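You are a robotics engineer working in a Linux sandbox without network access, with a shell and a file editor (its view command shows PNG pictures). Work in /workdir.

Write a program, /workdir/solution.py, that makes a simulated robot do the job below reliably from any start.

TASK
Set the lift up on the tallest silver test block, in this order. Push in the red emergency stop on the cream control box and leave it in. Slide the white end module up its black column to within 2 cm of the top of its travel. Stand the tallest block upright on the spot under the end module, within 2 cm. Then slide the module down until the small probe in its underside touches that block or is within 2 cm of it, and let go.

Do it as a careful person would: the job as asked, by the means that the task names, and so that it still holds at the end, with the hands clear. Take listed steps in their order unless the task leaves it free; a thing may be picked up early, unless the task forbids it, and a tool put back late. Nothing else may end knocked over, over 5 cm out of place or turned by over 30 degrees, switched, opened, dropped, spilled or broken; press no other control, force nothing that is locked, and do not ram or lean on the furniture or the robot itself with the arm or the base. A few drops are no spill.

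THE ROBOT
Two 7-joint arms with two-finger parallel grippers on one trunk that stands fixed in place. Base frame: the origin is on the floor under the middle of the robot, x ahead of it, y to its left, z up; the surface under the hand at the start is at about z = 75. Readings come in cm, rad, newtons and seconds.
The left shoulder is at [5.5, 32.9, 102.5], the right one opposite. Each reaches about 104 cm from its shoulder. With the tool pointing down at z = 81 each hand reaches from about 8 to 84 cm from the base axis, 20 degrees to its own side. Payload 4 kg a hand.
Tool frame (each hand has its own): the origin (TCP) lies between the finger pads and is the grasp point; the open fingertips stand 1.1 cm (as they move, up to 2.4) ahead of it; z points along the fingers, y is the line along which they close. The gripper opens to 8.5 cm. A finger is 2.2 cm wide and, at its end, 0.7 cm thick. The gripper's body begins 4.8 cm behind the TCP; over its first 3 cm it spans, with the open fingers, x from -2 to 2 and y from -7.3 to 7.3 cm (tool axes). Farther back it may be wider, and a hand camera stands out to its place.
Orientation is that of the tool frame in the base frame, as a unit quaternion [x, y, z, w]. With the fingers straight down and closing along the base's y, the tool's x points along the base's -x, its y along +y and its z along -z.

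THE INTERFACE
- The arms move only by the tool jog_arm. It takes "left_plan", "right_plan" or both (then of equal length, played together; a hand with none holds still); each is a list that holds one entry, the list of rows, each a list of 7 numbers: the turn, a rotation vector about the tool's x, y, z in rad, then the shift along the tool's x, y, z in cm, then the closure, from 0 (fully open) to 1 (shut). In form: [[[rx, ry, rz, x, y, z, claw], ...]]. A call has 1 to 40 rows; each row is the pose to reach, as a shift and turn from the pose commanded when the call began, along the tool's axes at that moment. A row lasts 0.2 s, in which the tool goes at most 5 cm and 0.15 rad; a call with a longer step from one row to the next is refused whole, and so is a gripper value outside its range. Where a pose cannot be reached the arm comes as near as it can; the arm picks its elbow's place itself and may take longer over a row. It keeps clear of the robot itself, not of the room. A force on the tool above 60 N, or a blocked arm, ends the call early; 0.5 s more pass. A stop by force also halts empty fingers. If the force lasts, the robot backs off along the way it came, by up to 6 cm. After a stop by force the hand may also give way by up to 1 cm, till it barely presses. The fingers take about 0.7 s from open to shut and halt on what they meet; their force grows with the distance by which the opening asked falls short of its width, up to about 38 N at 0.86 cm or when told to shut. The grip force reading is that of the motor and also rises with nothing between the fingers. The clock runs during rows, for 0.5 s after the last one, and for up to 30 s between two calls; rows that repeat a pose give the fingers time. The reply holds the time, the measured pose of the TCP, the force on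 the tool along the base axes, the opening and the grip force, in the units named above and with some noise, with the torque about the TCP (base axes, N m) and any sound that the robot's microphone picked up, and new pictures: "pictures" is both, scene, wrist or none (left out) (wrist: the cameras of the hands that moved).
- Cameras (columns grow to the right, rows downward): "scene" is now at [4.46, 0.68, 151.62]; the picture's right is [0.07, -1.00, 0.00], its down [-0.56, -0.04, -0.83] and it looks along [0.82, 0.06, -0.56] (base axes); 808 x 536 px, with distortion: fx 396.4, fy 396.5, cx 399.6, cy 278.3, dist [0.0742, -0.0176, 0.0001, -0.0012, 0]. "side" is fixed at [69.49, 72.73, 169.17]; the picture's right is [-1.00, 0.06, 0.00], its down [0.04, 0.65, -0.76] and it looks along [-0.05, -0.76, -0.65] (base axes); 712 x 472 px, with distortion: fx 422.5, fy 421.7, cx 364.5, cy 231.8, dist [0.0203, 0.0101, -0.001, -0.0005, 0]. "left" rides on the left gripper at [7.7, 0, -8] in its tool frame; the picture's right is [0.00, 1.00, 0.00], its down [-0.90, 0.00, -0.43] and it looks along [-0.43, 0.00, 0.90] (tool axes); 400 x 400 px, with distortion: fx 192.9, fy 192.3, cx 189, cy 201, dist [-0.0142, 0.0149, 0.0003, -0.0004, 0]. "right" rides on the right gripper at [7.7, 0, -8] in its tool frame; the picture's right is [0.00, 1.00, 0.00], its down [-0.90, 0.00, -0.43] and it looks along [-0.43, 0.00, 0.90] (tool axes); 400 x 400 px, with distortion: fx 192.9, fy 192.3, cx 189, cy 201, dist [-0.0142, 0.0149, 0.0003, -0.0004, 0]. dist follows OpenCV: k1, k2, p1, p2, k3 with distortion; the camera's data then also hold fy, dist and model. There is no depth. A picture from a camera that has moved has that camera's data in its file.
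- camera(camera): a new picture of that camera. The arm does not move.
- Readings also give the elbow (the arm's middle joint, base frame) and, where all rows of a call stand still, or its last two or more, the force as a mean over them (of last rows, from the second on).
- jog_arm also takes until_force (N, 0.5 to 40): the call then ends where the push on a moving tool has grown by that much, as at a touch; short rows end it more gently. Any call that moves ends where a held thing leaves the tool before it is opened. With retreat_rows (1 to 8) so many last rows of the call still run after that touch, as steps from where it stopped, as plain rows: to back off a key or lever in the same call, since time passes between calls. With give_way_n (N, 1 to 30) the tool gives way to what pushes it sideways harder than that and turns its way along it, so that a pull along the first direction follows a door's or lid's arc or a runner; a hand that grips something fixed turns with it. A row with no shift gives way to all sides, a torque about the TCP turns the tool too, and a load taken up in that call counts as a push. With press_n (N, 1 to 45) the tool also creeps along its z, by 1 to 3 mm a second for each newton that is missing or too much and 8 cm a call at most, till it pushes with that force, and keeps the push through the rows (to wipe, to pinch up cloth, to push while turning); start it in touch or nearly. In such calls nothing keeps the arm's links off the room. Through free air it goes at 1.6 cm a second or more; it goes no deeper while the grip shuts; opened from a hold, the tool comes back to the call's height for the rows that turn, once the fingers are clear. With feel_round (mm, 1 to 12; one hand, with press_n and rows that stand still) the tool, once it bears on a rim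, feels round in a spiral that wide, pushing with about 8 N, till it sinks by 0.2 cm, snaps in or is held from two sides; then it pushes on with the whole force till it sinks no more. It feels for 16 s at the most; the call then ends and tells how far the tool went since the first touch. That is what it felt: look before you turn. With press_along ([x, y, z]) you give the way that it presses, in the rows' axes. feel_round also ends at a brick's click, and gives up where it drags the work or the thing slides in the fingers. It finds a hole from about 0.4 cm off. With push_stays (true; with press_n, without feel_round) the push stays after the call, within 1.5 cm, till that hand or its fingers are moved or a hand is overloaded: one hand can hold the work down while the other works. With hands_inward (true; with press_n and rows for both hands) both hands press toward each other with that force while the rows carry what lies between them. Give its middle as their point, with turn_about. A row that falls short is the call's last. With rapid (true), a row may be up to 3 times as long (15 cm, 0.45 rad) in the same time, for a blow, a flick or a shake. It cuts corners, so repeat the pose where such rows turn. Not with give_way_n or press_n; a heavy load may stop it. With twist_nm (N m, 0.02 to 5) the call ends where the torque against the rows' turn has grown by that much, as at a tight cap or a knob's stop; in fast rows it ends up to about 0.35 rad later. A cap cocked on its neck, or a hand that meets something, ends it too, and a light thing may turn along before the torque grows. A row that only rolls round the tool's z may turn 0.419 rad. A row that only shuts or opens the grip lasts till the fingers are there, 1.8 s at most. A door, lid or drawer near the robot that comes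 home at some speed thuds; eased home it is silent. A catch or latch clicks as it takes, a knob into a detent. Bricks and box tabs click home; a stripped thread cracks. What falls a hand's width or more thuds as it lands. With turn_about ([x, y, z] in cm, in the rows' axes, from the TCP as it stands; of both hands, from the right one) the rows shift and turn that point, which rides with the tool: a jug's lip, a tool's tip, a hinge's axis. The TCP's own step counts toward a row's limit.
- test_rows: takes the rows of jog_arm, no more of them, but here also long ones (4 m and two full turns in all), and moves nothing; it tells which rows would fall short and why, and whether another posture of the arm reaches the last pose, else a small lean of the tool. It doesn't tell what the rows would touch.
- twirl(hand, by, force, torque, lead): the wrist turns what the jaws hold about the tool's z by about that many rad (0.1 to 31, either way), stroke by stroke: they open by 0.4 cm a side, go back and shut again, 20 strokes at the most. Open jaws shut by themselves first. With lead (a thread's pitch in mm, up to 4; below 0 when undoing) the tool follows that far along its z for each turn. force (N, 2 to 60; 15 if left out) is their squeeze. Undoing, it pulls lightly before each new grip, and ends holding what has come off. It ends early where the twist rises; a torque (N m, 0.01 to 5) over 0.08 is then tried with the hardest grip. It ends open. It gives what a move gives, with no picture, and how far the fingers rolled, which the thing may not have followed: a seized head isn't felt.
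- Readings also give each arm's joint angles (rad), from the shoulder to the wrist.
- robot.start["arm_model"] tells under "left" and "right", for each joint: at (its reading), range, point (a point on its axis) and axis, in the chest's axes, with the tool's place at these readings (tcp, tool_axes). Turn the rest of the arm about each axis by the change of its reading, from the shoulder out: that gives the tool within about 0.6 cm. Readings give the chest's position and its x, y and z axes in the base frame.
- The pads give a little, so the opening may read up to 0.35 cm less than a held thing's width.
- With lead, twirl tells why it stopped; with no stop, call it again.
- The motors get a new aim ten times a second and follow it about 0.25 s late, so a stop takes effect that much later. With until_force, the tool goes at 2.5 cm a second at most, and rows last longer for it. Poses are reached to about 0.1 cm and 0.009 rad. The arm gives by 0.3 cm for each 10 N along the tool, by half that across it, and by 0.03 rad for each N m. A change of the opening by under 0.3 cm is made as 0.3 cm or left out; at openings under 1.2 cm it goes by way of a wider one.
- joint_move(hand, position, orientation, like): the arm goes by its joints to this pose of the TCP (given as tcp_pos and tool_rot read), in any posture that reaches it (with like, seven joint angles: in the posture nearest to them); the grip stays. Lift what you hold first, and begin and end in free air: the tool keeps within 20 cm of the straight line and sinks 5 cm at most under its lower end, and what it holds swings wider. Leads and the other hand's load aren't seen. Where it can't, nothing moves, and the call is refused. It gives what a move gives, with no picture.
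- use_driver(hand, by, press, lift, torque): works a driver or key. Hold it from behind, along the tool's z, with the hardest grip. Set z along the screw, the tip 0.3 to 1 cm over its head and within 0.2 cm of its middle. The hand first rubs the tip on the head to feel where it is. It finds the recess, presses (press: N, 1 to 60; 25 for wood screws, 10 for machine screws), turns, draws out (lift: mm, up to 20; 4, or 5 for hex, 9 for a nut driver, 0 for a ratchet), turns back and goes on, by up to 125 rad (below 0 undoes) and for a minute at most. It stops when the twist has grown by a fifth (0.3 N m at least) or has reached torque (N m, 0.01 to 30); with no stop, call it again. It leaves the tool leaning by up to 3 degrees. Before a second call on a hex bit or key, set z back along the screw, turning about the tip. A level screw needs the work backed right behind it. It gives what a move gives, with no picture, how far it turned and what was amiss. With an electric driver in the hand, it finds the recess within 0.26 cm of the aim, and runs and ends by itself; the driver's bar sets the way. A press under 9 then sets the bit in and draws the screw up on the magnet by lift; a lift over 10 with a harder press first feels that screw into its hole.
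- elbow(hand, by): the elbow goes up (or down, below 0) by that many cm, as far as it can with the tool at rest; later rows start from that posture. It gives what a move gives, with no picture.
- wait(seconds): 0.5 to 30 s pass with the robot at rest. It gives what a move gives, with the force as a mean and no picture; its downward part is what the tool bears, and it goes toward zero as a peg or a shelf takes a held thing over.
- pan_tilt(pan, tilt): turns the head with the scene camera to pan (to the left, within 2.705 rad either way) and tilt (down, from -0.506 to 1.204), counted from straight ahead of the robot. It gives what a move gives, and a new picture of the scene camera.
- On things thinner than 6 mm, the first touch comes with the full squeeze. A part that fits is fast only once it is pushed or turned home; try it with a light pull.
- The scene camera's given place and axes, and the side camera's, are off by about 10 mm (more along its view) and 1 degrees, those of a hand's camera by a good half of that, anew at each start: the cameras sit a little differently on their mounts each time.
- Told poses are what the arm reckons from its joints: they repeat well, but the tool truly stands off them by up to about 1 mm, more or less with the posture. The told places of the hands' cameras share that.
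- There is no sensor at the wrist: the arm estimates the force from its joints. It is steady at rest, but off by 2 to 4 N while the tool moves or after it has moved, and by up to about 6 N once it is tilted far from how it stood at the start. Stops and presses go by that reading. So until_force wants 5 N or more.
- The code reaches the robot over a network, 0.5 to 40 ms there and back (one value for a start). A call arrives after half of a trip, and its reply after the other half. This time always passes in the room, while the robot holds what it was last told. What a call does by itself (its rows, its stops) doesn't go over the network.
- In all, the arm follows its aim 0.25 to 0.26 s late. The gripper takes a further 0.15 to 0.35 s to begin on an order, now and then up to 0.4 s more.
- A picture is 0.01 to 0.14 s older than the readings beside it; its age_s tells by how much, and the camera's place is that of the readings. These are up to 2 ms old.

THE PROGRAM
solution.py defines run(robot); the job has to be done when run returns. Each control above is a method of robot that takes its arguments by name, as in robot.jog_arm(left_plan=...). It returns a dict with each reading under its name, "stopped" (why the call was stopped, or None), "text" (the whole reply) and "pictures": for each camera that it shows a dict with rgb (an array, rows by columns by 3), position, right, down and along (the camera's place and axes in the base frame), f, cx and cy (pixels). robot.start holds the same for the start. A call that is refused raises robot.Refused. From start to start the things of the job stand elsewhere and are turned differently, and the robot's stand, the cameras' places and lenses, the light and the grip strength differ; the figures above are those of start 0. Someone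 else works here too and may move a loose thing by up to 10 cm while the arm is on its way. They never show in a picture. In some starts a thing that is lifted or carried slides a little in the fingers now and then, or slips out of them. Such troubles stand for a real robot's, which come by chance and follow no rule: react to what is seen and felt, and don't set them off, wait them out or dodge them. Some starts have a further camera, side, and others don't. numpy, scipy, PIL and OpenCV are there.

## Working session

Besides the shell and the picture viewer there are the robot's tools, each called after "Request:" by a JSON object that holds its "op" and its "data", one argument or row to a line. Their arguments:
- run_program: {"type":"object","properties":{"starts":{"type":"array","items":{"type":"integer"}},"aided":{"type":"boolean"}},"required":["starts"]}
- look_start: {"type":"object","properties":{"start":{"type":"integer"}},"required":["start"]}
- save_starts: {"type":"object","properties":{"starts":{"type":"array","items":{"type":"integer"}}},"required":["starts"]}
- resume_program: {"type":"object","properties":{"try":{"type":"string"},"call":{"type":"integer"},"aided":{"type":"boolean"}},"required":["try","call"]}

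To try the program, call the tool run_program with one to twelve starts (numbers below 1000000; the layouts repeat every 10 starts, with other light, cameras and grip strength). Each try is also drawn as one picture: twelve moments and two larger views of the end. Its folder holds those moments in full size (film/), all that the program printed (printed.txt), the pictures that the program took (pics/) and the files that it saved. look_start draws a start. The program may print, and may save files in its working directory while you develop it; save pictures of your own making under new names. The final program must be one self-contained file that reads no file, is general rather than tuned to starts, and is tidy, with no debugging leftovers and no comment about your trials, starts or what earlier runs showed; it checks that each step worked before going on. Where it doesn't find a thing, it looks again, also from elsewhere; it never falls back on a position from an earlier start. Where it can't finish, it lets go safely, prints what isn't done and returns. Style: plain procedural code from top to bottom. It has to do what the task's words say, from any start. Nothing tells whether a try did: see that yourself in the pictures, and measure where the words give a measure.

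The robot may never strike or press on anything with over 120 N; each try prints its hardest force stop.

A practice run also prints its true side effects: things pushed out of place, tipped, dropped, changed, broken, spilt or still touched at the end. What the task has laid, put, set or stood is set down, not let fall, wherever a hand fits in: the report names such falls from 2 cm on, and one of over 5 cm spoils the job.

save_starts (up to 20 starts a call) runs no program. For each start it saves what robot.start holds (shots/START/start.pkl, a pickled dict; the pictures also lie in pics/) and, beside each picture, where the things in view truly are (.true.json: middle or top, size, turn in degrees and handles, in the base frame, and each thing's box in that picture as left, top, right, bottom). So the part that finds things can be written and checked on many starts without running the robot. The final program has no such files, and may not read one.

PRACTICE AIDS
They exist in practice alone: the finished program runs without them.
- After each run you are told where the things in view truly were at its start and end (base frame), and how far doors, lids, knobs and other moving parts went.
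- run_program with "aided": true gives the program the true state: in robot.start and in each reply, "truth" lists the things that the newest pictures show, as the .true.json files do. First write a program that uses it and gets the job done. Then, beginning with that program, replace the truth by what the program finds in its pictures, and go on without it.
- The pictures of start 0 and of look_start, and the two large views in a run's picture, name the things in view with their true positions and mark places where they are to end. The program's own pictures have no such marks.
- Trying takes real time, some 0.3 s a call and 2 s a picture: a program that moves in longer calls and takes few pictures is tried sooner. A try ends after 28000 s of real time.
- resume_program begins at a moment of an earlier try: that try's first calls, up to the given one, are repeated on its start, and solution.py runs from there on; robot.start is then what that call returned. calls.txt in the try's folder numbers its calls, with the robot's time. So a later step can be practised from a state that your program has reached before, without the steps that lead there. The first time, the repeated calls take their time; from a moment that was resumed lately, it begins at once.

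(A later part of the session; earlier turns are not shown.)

View /workdir/v/a.png

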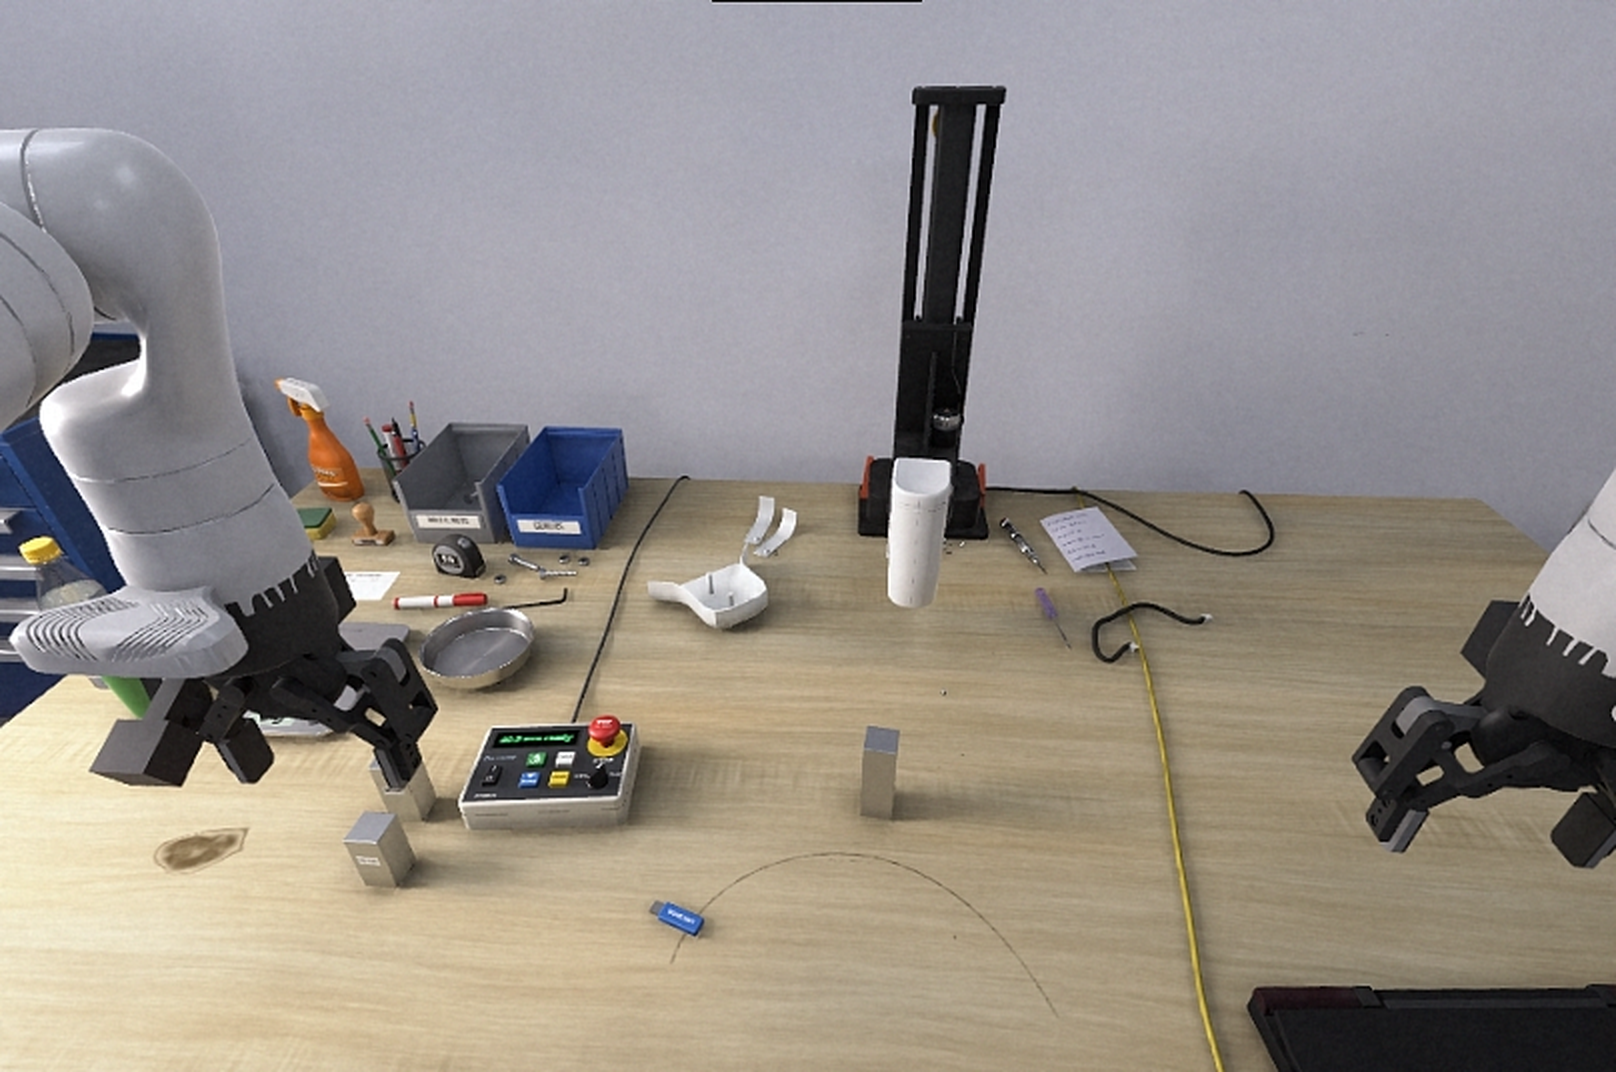

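View /workdir/v/b.png

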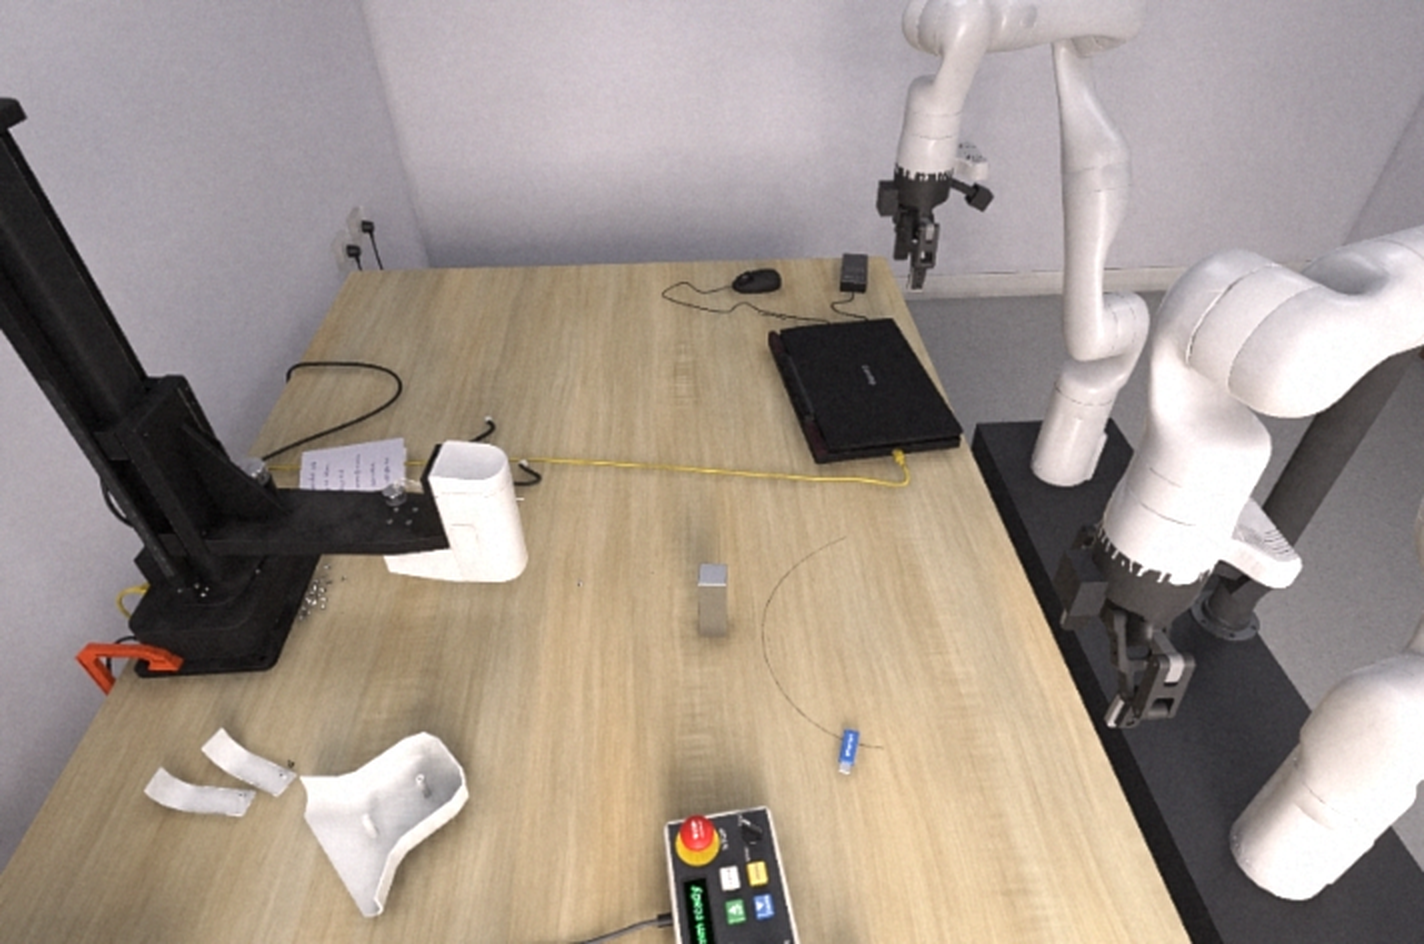

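View /workdir/v/m.png

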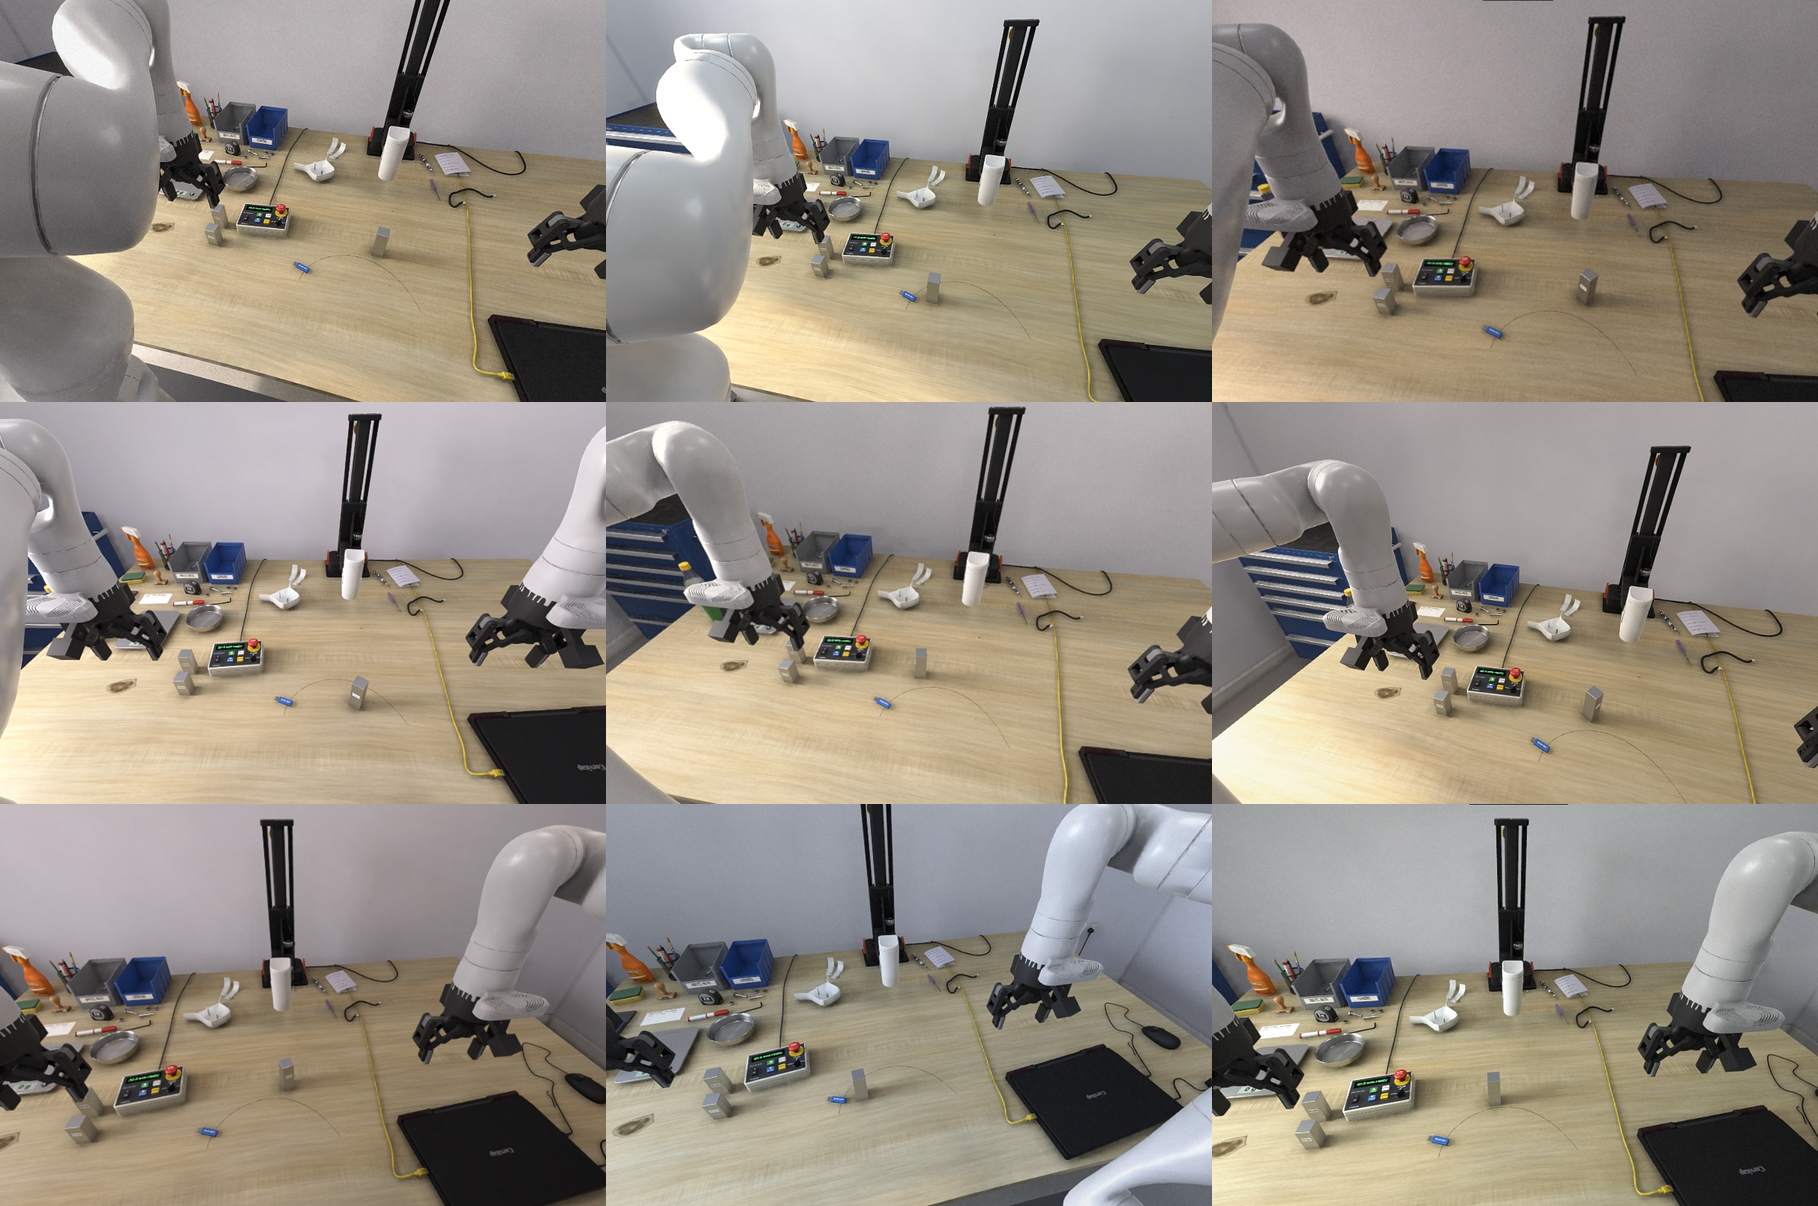

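```bash
cd /workdir; mkdir -p dev; cat > dev/base.py <<'EOF'
import numpy as np, cv2, json, pickle
from scipy.spatial.transform import Rotation as Rot, Slerp
from scipy.optimize import least_squares

def tool_frame(az, pitch, roll=0.0):
    """z points to azimuth az, pitch below the horizon; camera on top at roll 0"""
    z=np.array([np.cos(az)*np.cos(pitch),np.sin(az)*np.cos(pitch),-np.sin(pitch)])
    x=np.array([np.cos(az)*np.sin(pitch),np.sin(az)*np.sin(pitch),np.cos(pitch)])
    return np.column_stack([x,np.cross(z,x),z])@Rot.from_rotvec([0,0,roll]).as_matrix()

def fk(m,q,chest=np.array([0,0,102.48])):
    R=np.eye(3); t=np.zeros(3); pts=[]; axs=[]
    for p,a,d in zip(np.array(m['point']),np.array(m['axis']),np.array(q)-m['at']):
        pts.append(R@p+t+chest); axs.append(R@a)
        Ri=Rot.from_rotvec(a/np.linalg.norm(a)*d).as_matrix()
        t=t+R@(p-Ri@p); R=R@Ri
    return R@np.array(m['tcp'])+t+chest, R@np.array(m['tool_axes']).T, np.array(pts)

def ik(m,p,R,q0,w=0.02):
    lo,hi=np.array(m['range']).T
    def res(q):
        pp,RR,_=fk(m,q)
        return np.r_[pp-p,30*Rot.from_matrix(RR@R.T).as_rotvec(),w*(q-q0)]
    r=least_squares(res,np.clip(q0,lo+.06,hi-.06),bounds=(lo+.05,hi-.05))
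    return r.x,np.linalg.norm(r.fun[:6])
EOF
python3 -c "
import pickle
for i in range(20):
    s=pickle.load(open(f'shots/{i}/start.pkl','rb'))
    print(i,s['left_joint angles'],s['left_elbow'],s['right_joint angles'],s['right_elbow'])
"
python3 -c "
from PIL import Image
M=Image.new('RGB',(1600,800))
a=Image.open('shots/0/pics/000_left.png').resize((800,800),Image.LANCZOS); b=Image.open('shots/3/pics/000_right.png').resize((800,800),Image.LANCZOS)
M.paste(a,(0,0));M.paste(b,(800,0));M.save('v/a.png')"
```

```text
0 [-1.854, -0.236, -1.475, 1.567, -0.234, 1.595, -2.766] [7.82, 22.69, 143.19] [1.82, -0.483, 1.223, 1.621, 0.456, 1.684, 2.56] [11.61, -51.21, 140.01]
1 [-1.895, -0.344, -1.37, 1.569, -0.333, 1.639, -2.628] [9.7, 18.71, 141.9] [1.82, -0.483, 1.223, 1.621, 0.456, 1.682, 2.56] [11.59, -51.2, 140.02]
2 [-1.888, -0.333, -1.375, 1.567, -0.328, 1.635, -2.639] [9.5, 19.01, 142.01] [1.826, -0.489, 1.22, 1.621, 0.461, 1.688, 2.552] [11.81, -51.41, 139.9]
3 [-1.892, -0.342, -1.365, 1.569, -0.339, 1.639, -2.628] [9.71, 18.69, 141.9] [1.41, -0.129, 1.295, 1.621, 0.124, 1.555, 3.025] [6.2, -37.91, 144.3]
4 [-1.89, -0.335, -1.375, 1.569, -0.333, 1.635, -2.635] [9.49, 18.89, 142.01] [-1.881, -0.312, -1.396, 1.569, -0.311, 1.627, -2.665] [9.1, -19.81, 142.31]
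5 [1.904, -0.581, 1.161, 1.62, 0.538, 1.751, 2.433] [14.32, 54.1, 138.0] [1.82, -0.483, 1.223, 1.62, 0.456, 1.684, 2.56] [11.62, -51.19, 140.0]
6 [1.82, -0.483, 1.223, 1.621, 0.456, 1.684, 2.56] [11.6, 51.2, 139.99] [1.817, -0.485, 1.222, 1.62, 0.454, 1.686, 2.562] [11.6, -51.31, 139.99]
7 [1.976, -0.661, 1.105, 1.62, 0.597, 1.813, 2.328] [16.79, 56.0, 136.01] [1.826, -0.489, 1.22, 1.621, 0.461, 1.688, 2.552] [11.8, -51.4, 139.9]
8 [-1.895, -0.342, -1.37, 1.567, -0.335, 1.641, -2.63] [9.68, 18.7, 141.91] [1.82, -0.483, 1.225, 1.621, 0.456, 1.684, 2.559] [11.61, -51.19, 140.0]
9 [-1.854, -0.236, -1.475, 1.567, -0.234, 1.595, -2.766] [7.79, 22.58, 143.18] [1.82, -0.482, 1.223, 1.621, 0.457, 1.682, 2.559] [11.61, -51.18, 140.0]
10 [-1.89, -0.335, -1.377, 1.567, -0.328, 1.635, -2.641] [9.49, 19.0, 141.99] [1.826, -0.489, 1.22, 1.62, 0.461, 1.688, 2.552] [11.81, -51.4, 139.9]
11 [-1.888, -0.333, -1.377, 1.567, -0.328, 1.635, -2.641] [9.49, 19.01, 141.99] [1.826, -0.489, 1.22, 1.62, 0.461, 1.688, 2.552] [11.77, -51.39, 139.89]
12 [1.976, -0.661, 1.105, 1.62, 0.6, 1.812, 2.33] [16.79, 56.02, 135.98] [1.826, -0.489, 1.22, 1.621, 0.461, 1.688, 2.552] [11.82, -51.42, 139.89]
13 [1.904, -0.581, 1.159, 1.62, 0.539, 1.749, 2.433] [14.31, 54.09, 138.02] [1.82, -0.483, 1.223, 1.621, 0.456, 1.684, 2.559] [11.61, -51.19, 140.0]
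14 [-1.892, -0.344, -1.367, 1.567, -0.339, 1.641, -2.627] [9.7, 18.6, 141.92] [1.408, -0.131, 1.295, 1.623, 0.124, 1.555, 3.025] [6.21, -38.0, 144.3]
15 [1.82, -0.482, 1.222, 1.621, 0.456, 1.684, 2.56] [11.62, 51.2, 140.01] [1.82, -0.483, 1.223, 1.62, 0.456, 1.684, 2.56] [11.6, -51.2, 139.99]
16 [-1.89, -0.335, -1.375, 1.567, -0.332, 1.637, -2.637] [9.5, 18.98, 141.98] [-1.881, -0.309, -1.398, 1.569, -0.311, 1.623, -2.667] [9.11, -19.9, 142.41]
17 [1.904, -0.581, 1.161, 1.62, 0.538, 1.751, 2.433] [14.3, 54.11, 138.0] [1.819, -0.483, 1.225, 1.621, 0.456, 1.682, 2.562] [11.61, -51.2, 140.0]
18 [-1.894, -0.344, -1.368, 1.569, -0.335, 1.641, -2.625] [9.71, 18.72, 141.9] [1.408, -0.129, 1.295, 1.621, 0.124, 1.555, 3.023] [6.19, -37.91, 144.29]
19 [-1.89, -0.335, -1.377, 1.567, -0.33, 1.635, -2.641] [9.49, 19.0, 142.0] [1.826, -0.489, 1.22, 1.621, 0.461, 1.688, 2.552] [11.79, -51.41, 139.91]
```

View /workdir/v/a.png

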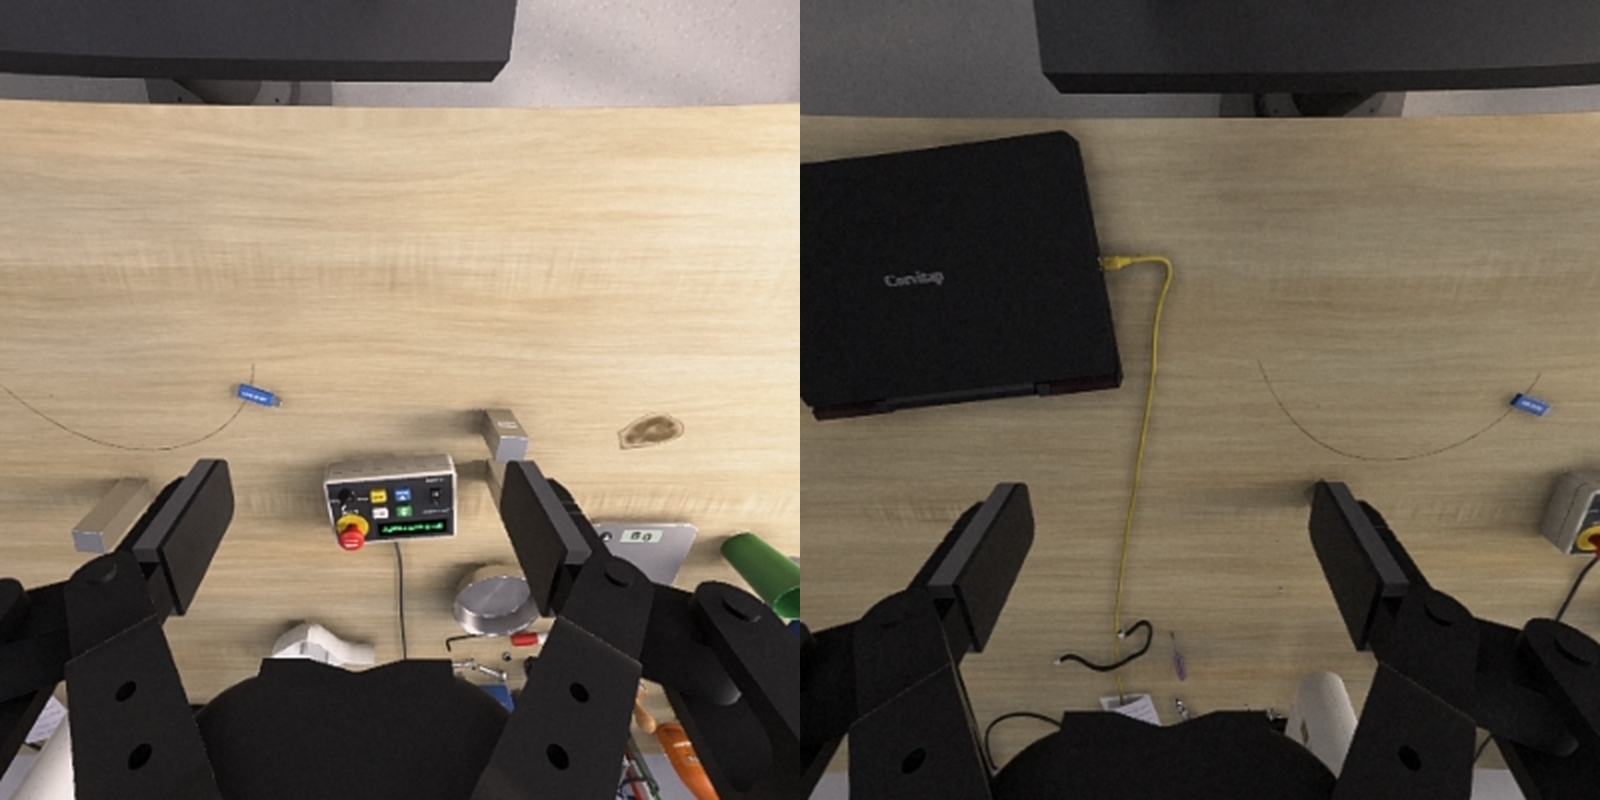

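```bash
cd /workdir; cat > dev/motion.py <<'EOF'
S={}
def note(r):
    S['r']=r
    return r
def pose(hand):
    r=S['r']
    return np.array(r[hand+'_tcp_pos'],float), Rot.from_quat(r[hand+'_tool_rot']).as_matrix()
def rows_to(hand,p,R,claw,step=4.0,turn=0.12,hold=0):
    p0,R0=pose(hand)
    if R is None: R=R0
    d=R0.T@(np.array(p,float)-p0); w=Rot.from_matrix(R0.T@R).as_rotvec()
    n=max(1,int(np.ceil(max(np.linalg.norm(d)/step,np.linalg.norm(w)/turn))))
    n=min(n,40-hold)
    rows=[[*map(float,w*k/n),*map(float,d*k/n),float(claw)] for k in range(1,n+1)]
    return rows+[rows[-1]]*hold
def move(robot,hand,p,R,claw,step=4.0,turn=0.12,hold=0,pictures='none',**kw):
    r=note(robot.jog_arm(**{hand+'_plan':[rows_to(hand,p,R,claw,step,turn,hold)]},pictures=pictures,**kw))
    show(hand,'move',p)
    return r
def show(hand,what,p=None):
    r=S['r']
    print(what,hand,None if p is None else np.round(p,1),'t',r['t'],r[hand+'_tcp_pos'],'F',r[hand+'_ft_force'],'T',r[hand+'_ft_torque'],'w',r[hand+'_gripper_width'],r[hand+'_grip_force'],'q',r[hand+'_joint angles'],'stop',r['stopped'],{k:r[k] for k in r if 'sound' in k or 'heard' in k})
def jmove(robot,hand,p,R,like=None):
    kw={} if like is None else {'like':[float(v) for v in like]}
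    r=note(robot.joint_move(hand=hand,position=[float(v) for v in p],orientation=[float(v) for v in Rot.from_matrix(R).as_quat()],**kw))
    show(hand,'jmove',p)
    return r
def truth(r,name):
    for t in r['truth'] if isinstance(r['truth'],list) else r['truth']['things']:
        if t['name']==name: return t
EOF
cat > dev/e1.py <<'EOF'
def run(robot):
    note(robot.start)
    es=np.array(truth(robot.start,'emergency stop')['handles'][0])
    mo=np.array(truth(robot.start,'end module')['handles'][0])
    D=np.radians
    Rd=pose('left')[1]
    move(robot,'left',es+[0,0,14],Rd,0,pictures='both')
    move(robot,'left',es+[0,0,4],Rd,1,hold=3,pictures='both')
    r=move(robot,'left',es+[0,0,0],Rd,1,step=0.3,until_force=20,pictures='both')
    print(r['text']); print(truth(r,'emergency stop'))
    r=move(robot,'left',es+[0,0,14],Rd,1,pictures='both')
    print(r['text']); print(truth(r,'emergency stop'))
    move(robot,'left',[40,45,112],Rd,0)
    az=D(-5.6); u=np.array([np.cos(az),np.sin(az),0])
    jmove(robot,'right',[60,-20,108],tool_frame(D(10),D(45)))
    r=robot.camera(camera='right'); print(r.keys()); print(r['text'])
    move(robot,'right',mo-20*u+[0,0,3],tool_frame(az,D(10)),0,pictures='both')
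    move(robot,'right',mo-10*u,tool_frame(az,0),0,pictures='both')
    move(robot,'right',mo-5*u,tool_frame(az,0),0,pictures='both')
    move(robot,'right',mo,tool_frame(az,0),0,step=0.5,until_force=8,pictures='both')
    r=move(robot,'right',pose('right')[0],None,1,hold=4,pictures='both')
    print(r['text'])
    for k in range(7):
        r=move(robot,'right',pose('right')[0]+[0,0,4],None,1,step=0.5,until_force=30,pictures='scene')
        print(truth(r,'end module'))
        if r['stopped']: break
    print(r['text'])
    r=move(robot,'right',pose('right')[0],None,0,hold=4,pictures='both')
    move(robot,'right',pose('right')[0]-12*u,None,0,pictures='both')
    robot.wait(seconds=10)
    r=robot.camera(camera='side');print(truth(r,'end module'))
    move(robot,'right',mo-15*u,tool_frame(az,D(-15)),0,pictures='both')
EOF
cat dev/base.py dev/motion.py dev/e1.py > solution.py
```

```text
(no output)
```

Request:
{"op": "run_program", "data": {
  "starts": [0],
  "aided": true
}}

```text
start 0: the program ran to its end; ended at 58 s after 24 calls; force stops 0; side effects: none; picture: runs/002_start0/film.png
truly, at the start (base frame, cm): emergency stop middle [70.1, 30.3, 81.5], slid to 0.0 (shut 0.0, open 0.7); end module middle [111.2, -8.1, 95.1], slid to 2.0 (shut 0.0, open 28.0); tall test block middle [66.8, -2.1, 80.5], turned -7.0 degrees; spot under the end module top [94.8, -6.5, 75.0], turned -90.0 degrees; network plug middle [33.4, -35.8, 76.2], turned -174.0 degrees; laptop lid middle [36.5, -55.9, 78.5], turned to -0.0 degrees (shut -1.0, open 135.0); short test block middle [55.0, 50.0, 78.7], turned -93.0 degrees; speed dial middle [64.2, 29.7, 80.4], turned to 70.0 degrees (shut 0.0, open 70.0); down button middle [63.8, 37.3, 79.8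], slid to -0.0 (shut 0.0, open 0.3); probe button middle [64.1, 34.0, 79.8], slid to -0.0 (shut 0.0, open 0.3); laptop middle [36.9, -55.8, 76.8], turned -84.0 degrees; usb stick middle [51.4, 18.3, 75.4], turned -20.0 degrees; power switch middle [64.2, 41.8, 79.8], turned to 20.0 degrees (shut 0.0, open 20.0); up button middle [66.6, 37.6, 79.8], slid to -0.0 (shut 0.0, open 0.3); cycle button middle [67.0, 34.3, 79.8], slid to -0.0 (shut 0.0, open 0.3)
truly, at the end (base frame, cm): emergency stop middle [70.1, 30.3, 80.8], slid to 0.7 (shut 0.0, open 0.7); end module middle [111.2, -8.1, 121.1], slid to 28.0 (shut 0.0, open 28.0); tall test block middle [66.8, -2.1, 80.5], turned -7.0 degrees; spot under the end module top [94.8, -6.5, 75.0], turned -90.0 degrees; probe plunger middle [94.8, -6.5, 110.6], slid to -0.0 (shut 0.0, open 0.5); short test block middle [55.0, 50.0, 78.7], turned -93.0 degrees; small screwdriver middle [103.0, -28.7, 75.7], turned -172.0 degrees; middle test block middle [63.0, 51.5, 79.5], turned -88.0 degrees; power switch middle [64.2, 41.8, 79.8], turned to 20.0 degrees (shut 0.0, open 20.0); down button middle [63.8, 37.3, 79.8], slid to -0.0 (shut 0.0, open 0.3); plastic cover shell middle [105.4, 24.2, 77.3], turned -90.0 degrees; speed dial middle [64.2, 29.7, 80.4], turned to 70.0 degrees (shut 0.0, open 70.0); probe button middle [64.1, 34.0, 79.8], slid to -0.0 (shut 0.0, open 0.3); up button middle [66.6, 37.6, 79.8], slid to -0.0 (shut 0.0, open 0.3); usb stick middle [51.4, 18.3, 75.4], turned -20.0 degrees; cycle button middle [67.0, 34.3, 79.8], slid to -0.0 (shut 0.0, open 0.3)
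truly, parts that move: emergency stop slides from 0 (shut) to 7 (open) mm: 0 at the start, 0 to 7 on the way, 7 at the end; end module slides from 0 (shut) to 280 (open) mm: 20 at the start, 20 to 280 on the way, 280 at the end; laptop lid turns from -1 (shut) to 135 (open) degrees: -0 at the start, -0 to -0 on the way, -0 at the end; speed dial turns from 0 (shut) to 70 (open) degrees: 70 at the start, 70 to 70 on the way, 70 at the end; down button slides from 0 (shut) to 3 (open) mm: -0 at the start, -0 to -0 on the way, -0 at the end; probe button slides from 0 (shut) to 3 (open) mm: -0 at the start, -0 to -0 on the way, -0 at the end; power switch turns from 0 (shut) to 20 (open) degrees: 20 at the start, 20 to 20 on the way, 20 at the end; up button slides from 0 (shut) to 3 (open) mm: -0 at the start, -0 to -0 on the way, -0 at the end
], 'handles': [[94.8, -6.5, 114.9]], 'moves': 'slides', 'axis': [0.0, 0.0, 1.0], 'now': 21.38, 'shut_open': [0.0, 28.0]}
move right [ 94.7  -6.3 119.3] t 39.0 [94.71, -6.3, 119.12] F [2.9, -1.5, -7.6] T [0.2, 0.12, 0.95] w 7.23 38.6 q [0.794, 1.075, 0.984, 0.871, -2.122, -0.201, 1.281] stop None {}
{'name': 'end module', 'centre': [111.2, -8.1, 118.3], 'handles': [[94.8, -6.5, 118.7]], 'moves': 'slides', 'axis': [0.0, 0.0, 1.0], 'now': 25.2, 'shut_open': [0.0, 28.0]}
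move right [ 94.7  -6.3 123.1] t 41.1 [94.82, -6.31, 121.99] F [-2.1, 0.1, -10.7] T [0.67, -0.52, -1.97] w 7.23 37.8 q [0.744, 1.021, 0.852, 0.801, -2.183, -0.269, 1.473] stop None {}
{'name': 'end module', 'centre': [111.2, -8.1, 121.1], 'handles': [[94.8, -6.5, 121.5]], 'moves': 'slides', 'axis': [0.0, 0.0, 1.0], 'now': 28.0, 'shut_open': [0.0, 28.0]}
t: 41.1
left_tcp_pos: [39.95, 45.04, 111.93]
left_tool_rot: [0.001, 1.0, -0.001, 0.002]
left_ft_force: [-2.3, -0.4, 0.7]
left_ft_torque: [0.27, -0.39, 0.06]
left_gripper_width: 8.52
left_grip_force: 0.1
left_joint angles: [-2.506, -0.356, -1.681, 1.482, -0.356, 1.614, -2.339]
left_elbow: [17.52, 22.99, 141.7]
right_tcp_pos: [94.82, -6.31, 121.99]
right_tool_rot: [0.712, -0.037, 0.701, 0.031]
right_ft_force: [-2.1, 0.1, -10.7]
right_ft_torque: [0.67, -0.52, -1.97]
right_gripper_width: 7.23
right_grip_force: 37.8
right_joint angles: [0.744, 1.021, 0.852, 0.801, -2.183, -0.269, 1.473]
right_elbow: [33.1, -9.09, 124.08]
right joints allow a turn about the tool's z of: [5.061, -1.745]
chest position: [0.03, -0.03, 102.49]
chest axes: [[1.0, 0.0, -0.0002], [0.0, 1.0, 0.0001], [0.0002, -0.0001, 1.0]]
head pan, tilt: [0.068, 0.599]
move right [ 94.8  -6.3 122. ] t 43.9 [94.87, -6.33, 122.01] F [-0.1, -3.0, -0.3] T [0.04, -0.06, -0.19] w 8.52 0.1 q [0.74, 1.019, 0.846, 0.801, -2.175, -0.265, 1.464] stop None {}
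move right [ 82.9  -5.2 122. ] t 45.2 [82.64, -4.99, 123.44] F [-0.1, -3.7, -0.3] T [-0.01, -0.06, -0.44] w 8.52 0.0 q [1.182, 0.995, 1.37, 1.314, -2.025, -0.037, 1.058] stop None {}
{'name': 'end module', 'centre': [111.2, -8.1, 121.1], 'handles': [[94.8, -6.5, 121.5]], 'moves': 'slides', 'axis': [0.0, 0.0, 1.0], 'now': 28.0, 'shut_open': [0.0, 28.0]}
move right [79.9 -5.  95.5] t 58.1 [80.15, -5.19, 96.09] F [1.5, -6.8, -5.5] T [-0.21, -0.76, -0.07] w 8.52 0.2 q [1.225, 2.07, 1.897, 1.466, -2.763, -0.016, 0.639] stop stopped in row 8 (right hand): the arm was blocked (forearm on something outside); the commanded pose is now the measured one {}
```

```bash
cd /workdir; ls runs/002_start0 runs/002_start0/pics | tr '\n' ' '; cat runs/002_start0/calls.txt | cut -c1-150; grep -E "^(move|jmove|dict|sound|heard)" runs/002_start0/printed.txt | cut -c1-260; grep -n -i -E "click|sound|heard" runs/002_start0/printed.txt | cut -c1-200
```

```text
runs/002_start0: calls.txt film film.png pics printed.txt solution.py  runs/002_start0/pics: 000_left.json 000_left.png 000_right.json 000_right.png 000_scene.json 000_scene.png 000_side.json 000_side.png 001_left.json 001_left.png 001_scene.json 001_scene.png 002_left.json 002_left.png 002_scene.json 002_scene.png 003_left.json 003_left.png 003_scene.json 003_scene.png 004_left.json 004_left.png 004_scene.json 004_scene.png 008_right.json 008_right.png 009_right.json 009_right.png 009_scene.json 009_scene.png 010_right.json 010_right.png 010_scene.json 010_scene.png 011_right.json 011_right.png 011_scene.json 011_scene.png 012_right.json 012_right.png 012_scene.json 012_scene.png 013_right.json 013_right.png 013_scene.json 013_scene.png 014_scene.json 014_scene.png 015_scene.json 015_scene.png 016_scene.json 016_scene.png 017_scene.json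 017_scene.png 018_scene.json 018_scene.png 019_scene.json 019_scene.png 020_scene.json 020_scene.png 021_right.json 021_right.png 021_scene.json 021_scene.png 022_right.json 022_right.png 022_scene.json 022_scene.png 025_side.json 025_side.png 026_right.json 026_right.png 026_scene.json 026_scene.png 1 2.6 s jog_arm
2 4.8 s jog_arm
3 7.8 s jog_arm
4 9.0 s jog_arm
5 11.6 s jog_arm
6 17.0 s joint_move
7 17.0 s camera
8 19.2 s jog_arm
9 20.4 s jog_arm
10 21.3 s jog_arm
11 24.0 s jog_arm
12 26.1 s jog_arm
13 28.2 s jog_arm
14 30.3 s jog_arm
15 32.7 s jog_arm
16 34.8 s jog_arm
17 36.9 s jog_arm
18 39.0 s jog_arm
19 41.1 s jog_arm
20 43.9 s jog_arm
21 45.2 s jog_arm
22 55.7 s wait
23 55.7 s camera
24 58.1 s jog_arm
move left [70.1 30.3 96.2] t 2.6 [70.12, 30.38, 96.2] F [-1.0, -0.2, -1.1] T [0.22, -0.15, 0.03] w 8.52 0.0 q [-2.847, -1.035, -2.054, 0.702, -0.874, 1.707, -2.824] stop None {}
move left [70.1 30.3 86.2] t 4.8 [70.13, 30.22, 86.22] F [-1.1, -1.7, 1.3] T [0.4, -0.06, 0.18] w 0.0 21.8 q [-2.78, -1.121, -2.077, 0.918, -0.915, 1.484, -2.73] stop None {}
move left [70.1 30.3 82.2] t 7.8 [70.11, 30.28, 84.41] F [-3.5, 1.4, 2.0] T [-0.06, -0.43, 0.19] w 0.0 28.0 q [-2.78, -1.138, -2.094, 0.941, -0.916, 1.449, -2.721] stop stopped in row 12 (left hand): the force on the tool changed by as much as was asked; the c
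heard: click
move left [70.1 30.3 96.2] t 9.0 [70.15, 30.27, 96.11] F [0.1, 0.6, 0.0] T [-0.02, 0.0, 0.1] w 0.0 22.4 q [-2.847, -1.031, -2.068, 0.703, -0.862, 1.7, -2.827] stop None {}
move left [ 40  45 112] t 11.6 [39.94, 45.08, 111.94] F [0.0, -1.6, 1.2] T [0.41, -0.07, 0.13] w 8.52 0.1 q [-2.508, -0.356, -1.682, 1.482, -0.356, 1.614, -2.34] stop None {}
jmove right [ 60 -20 108] t 17.0 [60.0, -20.03, 108.04] F [-0.4, 1.1, -1.3] T [-0.01, 0.06, -0.61] w 8.52 0.1 q [1.412, 0.51, 1.649, 1.936, -1.175, 0.703, 0.953] stop None {}
dict_keys(['stopped', 'text', 'taken', 'truth', 'pictures'])
move right [74.9 -4.5 98.5] t 19.2 [74.87, -4.56, 98.44] F [0.7, -2.8, -1.9] T [0.08, -0.23, -0.24] w 8.52 0.0 q [1.389, 1.461, 1.52, 1.707, -2.553, 0.237, 1.108] stop None {}
move right [84.8 -5.5 95.5] t 20.4 [84.89, -5.43, 95.45] F [-0.6, -0.8, -1.7] T [-0.18, -0.44, -0.62] w 8.52 0.0 q [1.162, 1.782, 1.71, 1.396, -2.642, 0.148, 0.84] stop None {}
move right [89.8 -6.  95.5] t 21.3 [89.78, -6.0, 95.55] F [-1.7, -3.1, -0.3] T [0.04, -0.12, -0.37] w 8.52 0.1 q [1.04, 1.758, 1.71, 1.216, -2.615, 0.084, 0.817] stop None {}
move right [94.8 -6.5 95.5] t 24.0 [94.83, -6.54, 95.55] F [-0.5, -2.8, -0.2] T [0.01, -0.31, -0.52] w 8.52 0.0 q [0.904, 1.693, 1.634, 0.99, -2.539, -0.017, 0.833] stop None {}
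move right [94.8 -6.5 95.6] t 26.1 [94.78, -6.29, 95.56] F [-0.2, 2.3, -0.2] T [0.44, -0.26, -1.35] w 7.23 38.0 q [0.906, 1.691, 1.634, 0.99, -2.541, -0.016, 0.829] stop None {}
move right [94.8 -6.3 99.6] t 28.2 [94.76, -6.3, 99.01] F [1.7, 2.5, -9.4] T [-0.33, -0.41, -1.72] w 7.23 37.1 q [0.913, 1.609, 1.585, 1.009, -2.477, 0.007, 0.857] stop None {}
move right [ 94.8  -6.3 103. ] t 30.3 [94.73, -6.3, 102.84] F [-2.9, -1.4, -5.8] T [0.18, -0.03, 0.93] w 7.23 37.5 q [0.913, 1.517, 1.529, 1.014, -2.403, 0.01, 0.892] stop None {}
move right [ 94.7  -6.3 106.8] t 32.7 [94.76, -6.29, 106.9] F [0.1, -0.9, -8.2] T [0.4, -0.26, 1.1] w 7.23 37.8 q [0.904, 1.412, 1.449, 1.004, -2.32, -0.002, 0.941] stop None {}
move right [ 94.8  -6.3 110.9] t 34.8 [94.72, -6.29, 111.08] F [0.3, 0.8, -9.3] T [-0.31, -0.48, -0.84] w 7.23 37.9 q [0.885, 1.297, 1.326, 0.974, -2.232, -0.056, 1.014] stop None {}
move right [ 94.7  -6.3 115.1] t 36.9 [94.74, -6.3, 115.26] F [1.2, -4.9, -8.2] T [0.26, -0.14, 1.46] w 7.23 38.1 q [0.848, 1.18, 1.171, 0.93, -2.157, -0.12, 1.124] stop None {}
move right [ 94.7  -6.3 119.3] t 39.0 [94.71, -6.3, 119.12] F [2.9, -1.5, -7.6] T [0.2, 0.12, 0.95] w 7.23 38.6 q [0.794, 1.075, 0.984, 0.871, -2.122, -0.201, 1.281] stop None {}
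move right [ 94.7  -6.3 123.1] t 41.1 [94.82, -6.31, 121.99] F [-2.1, 0.1, -10.7] T [0.67, -0.52, -1.97] w 7.23 37.8 q [0.744, 1.021, 0.852, 0.801, -2.183, -0.269, 1.473] stop None {}
move right [ 94.8  -6.3 122. ] t 43.9 [94.87, -6.33, 122.01] F [-0.1, -3.0, -0.3] T [0.04, -0.06, -0.19] w 8.52 0.1 q [0.74, 1.019, 0.846, 0.801, -2.175, -0.265, 1.464] stop None {}
move right [ 82.9  -5.2 122. ] t 45.2 [82.64, -4.99, 123.44] F [-0.1, -3.7, -0.3] T [-0.01, -0.06, -0.44] w 8.52 0.0 q [1.182, 0.995, 1.37, 1.314, -2.025, -0.037, 1.058] stop None {}
move right [79.9 -5.  95.5] t 58.1 [80.15, -5.19, 96.09] F [1.5, -6.8, -5.5] T [-0.21, -0.76, -0.07] w 8.52 0.2 q [1.225, 2.07, 1.897, 1.466, -2.763, -0.016, 0.639] stop stopped in row 8 (right hand): the arm was blocked (forearm on something outside); the com
3:move left [70.1 30.3 82.2] t 7.8 [70.11, 30.28, 84.41] F [-3.5, 1.4, 2.0] T [-0.06, -0.43, 0.19] w 0.0 28.0 q [-2.78, -1.138, -2.094, 0.941, -0.916, 1.449, -2.721] stop stopped in row 12 (left hand)
25:heard: click
```

View /workdir/runs/002_start0/film.png

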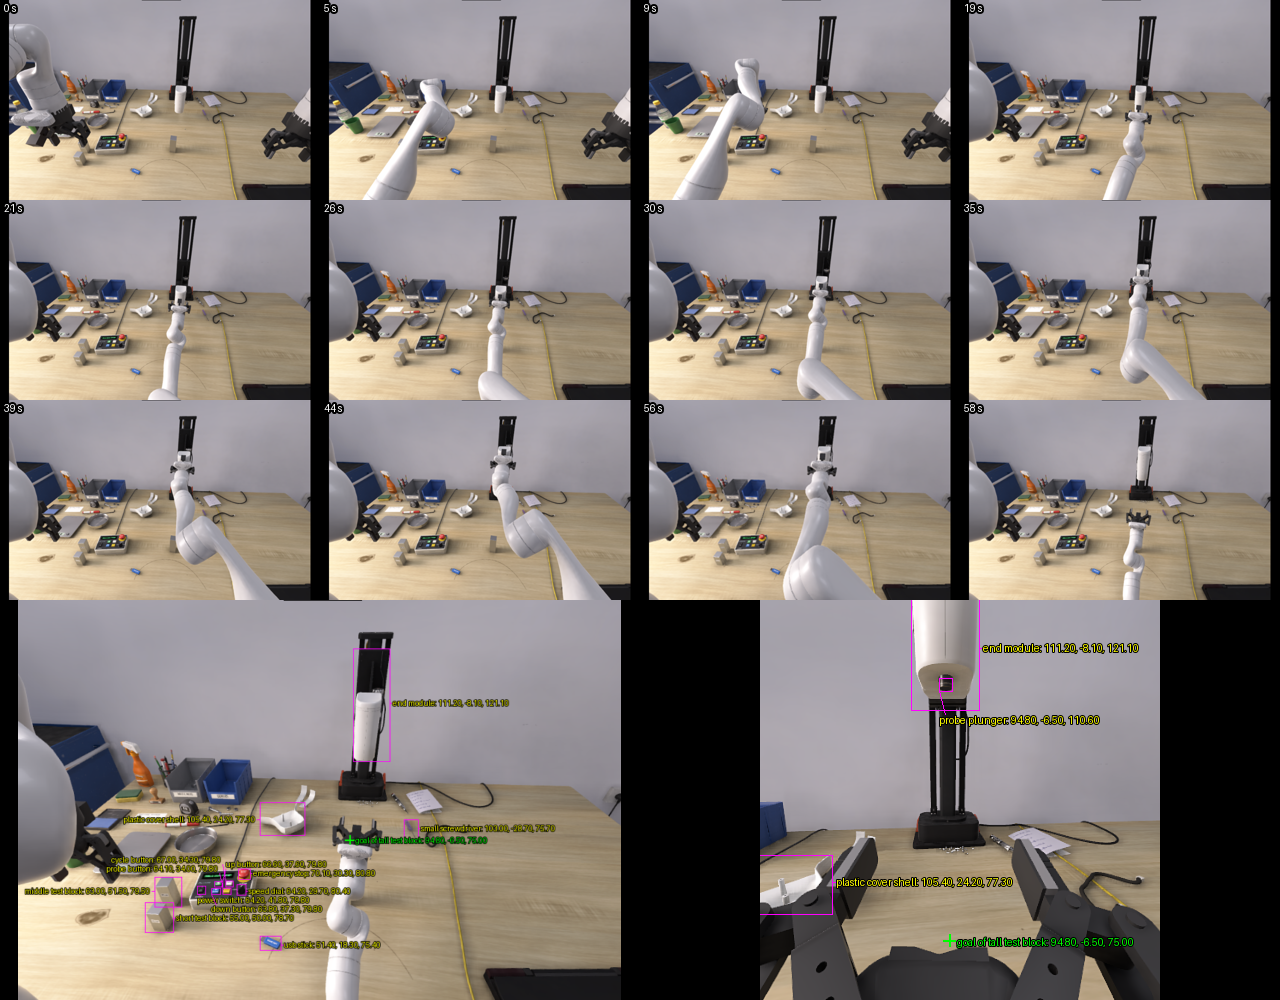

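```bash
cd /workdir; cat > dev/mont.py <<'EOF'
import sys
from PIL import Image, ImageDraw
def mont(paths,out,cols=3,scale=1.5,crop=None):
    ims=[Image.open(p).convert('RGB') for p in paths]
    if crop: ims=[i.crop(crop) for i in ims]
    ims=[i.resize((int(i.width*scale),int(i.height*scale)),Image.LANCZOS) for i in ims]
    w=max(i.width for i in ims);h=max(i.height for i in ims)
    M=Image.new('RGB',(w*cols,h*((len(ims)+cols-1)//cols)))
    for k,i in enumerate(ims):
        ImageDraw.Draw(i).text((3,3),paths[k][-28:],fill=(255,0,255))
        M.paste(i,(w*(k%cols),h*(k//cols)))
    M.save(out)
if __name__=='__main__':
    mont(sys.argv[4:],sys.argv[1],int(sys.argv[2]),float(sys.argv[3]))
EOF
P=runs/002_start0/pics; python3 dev/mont.py v/a.png 4 1.15 $P/001_left.png $P/002_left.png $P/003_left.png $P/004_left.png $P/008_right.png $P/009_right.png $P/010_right.png $P/011_right.png $P/012_right.png $P/013_right.png $P/022_right.png $P/026_right.png; sed -n 3,30p runs/002_start0/printed.txt | cut -c1-400
```

```text
move left [70.1 30.3 82.2] t 7.8 [70.11, 30.28, 84.41] F [-3.5, 1.4, 2.0] T [-0.06, -0.43, 0.19] w 0.0 28.0 q [-2.78, -1.138, -2.094, 0.941, -0.916, 1.449, -2.721] stop stopped in row 12 (left hand): the force on the tool changed by as much as was asked; the commanded pose now lies on the row's line, as far along as the tool got {'heard': 'click'}
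t: 7.8
left_tcp_pos: [70.11, 30.28, 84.41]
left_tool_rot: [0.0, 1.0, -0.001, 0.002]
left_ft_force: [-3.5, 1.4, 2.0]
left_ft_torque: [-0.06, -0.43, 0.19]
left_gripper_width: 0.0
left_grip_force: 28.0
left_joint angles: [-2.78, -1.138, -2.094, 0.941, -0.916, 1.449, -2.721]
left_elbow: [41.41, 18.01, 119.6]
right_tcp_pos: [37.37, -33.56, 112.93]
right_tool_rot: [0.0, 1.0, 0.0, 0.0]
right_ft_force: [0.1, 0.2, -0.1]
right_ft_torque: [0.02, -0.02, -0.03]
right_gripper_width: 8.52
right_grip_force: 0.1
right_joint angles: [1.82, -0.483, 1.223, 1.621, 0.456, 1.684, 2.56]
right_elbow: [11.61, -51.21, 140.01]
left joints allow a turn about the tool's z of: [6.109, -0.349]
chest position: [0.01, -0.02, 102.49]
chest axes: [[1.0, 0.0, 0.0001], [0.0, 1.0, 0.0], [-0.0001, 0.0, 1.0]]
head pan, tilt: [0.068, 0.599]
heard: click
stopped in row 12 (left hand): the force on the tool changed by as much as was asked; the commanded pose now lies on the row's line, as far along as the tool got
{'name': 'emergency stop', 'centre': [70.1, 30.3, 80.8], 'handles': [[70.1, 30.3, 81.5]], 'moves': 'slides', 'axis': [0.0, 0.0, -1.0], 'now': 0.7, 'shut_open': [0.0, 0.7]}
move left [70.1 30.3 96.2] t 9.0 [70.15, 30.27, 96.11] F [0.1, 0.6, 0.0] T [-0.02, 0.0, 0.1] w 0.0 22.4 q [-2.847, -1.031, -2.068, 0.703, -0.862, 1.7, -2.827] stop None {}
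t: 9.0
left_tcp_pos: [70.15, 30.27, 96.11]
```

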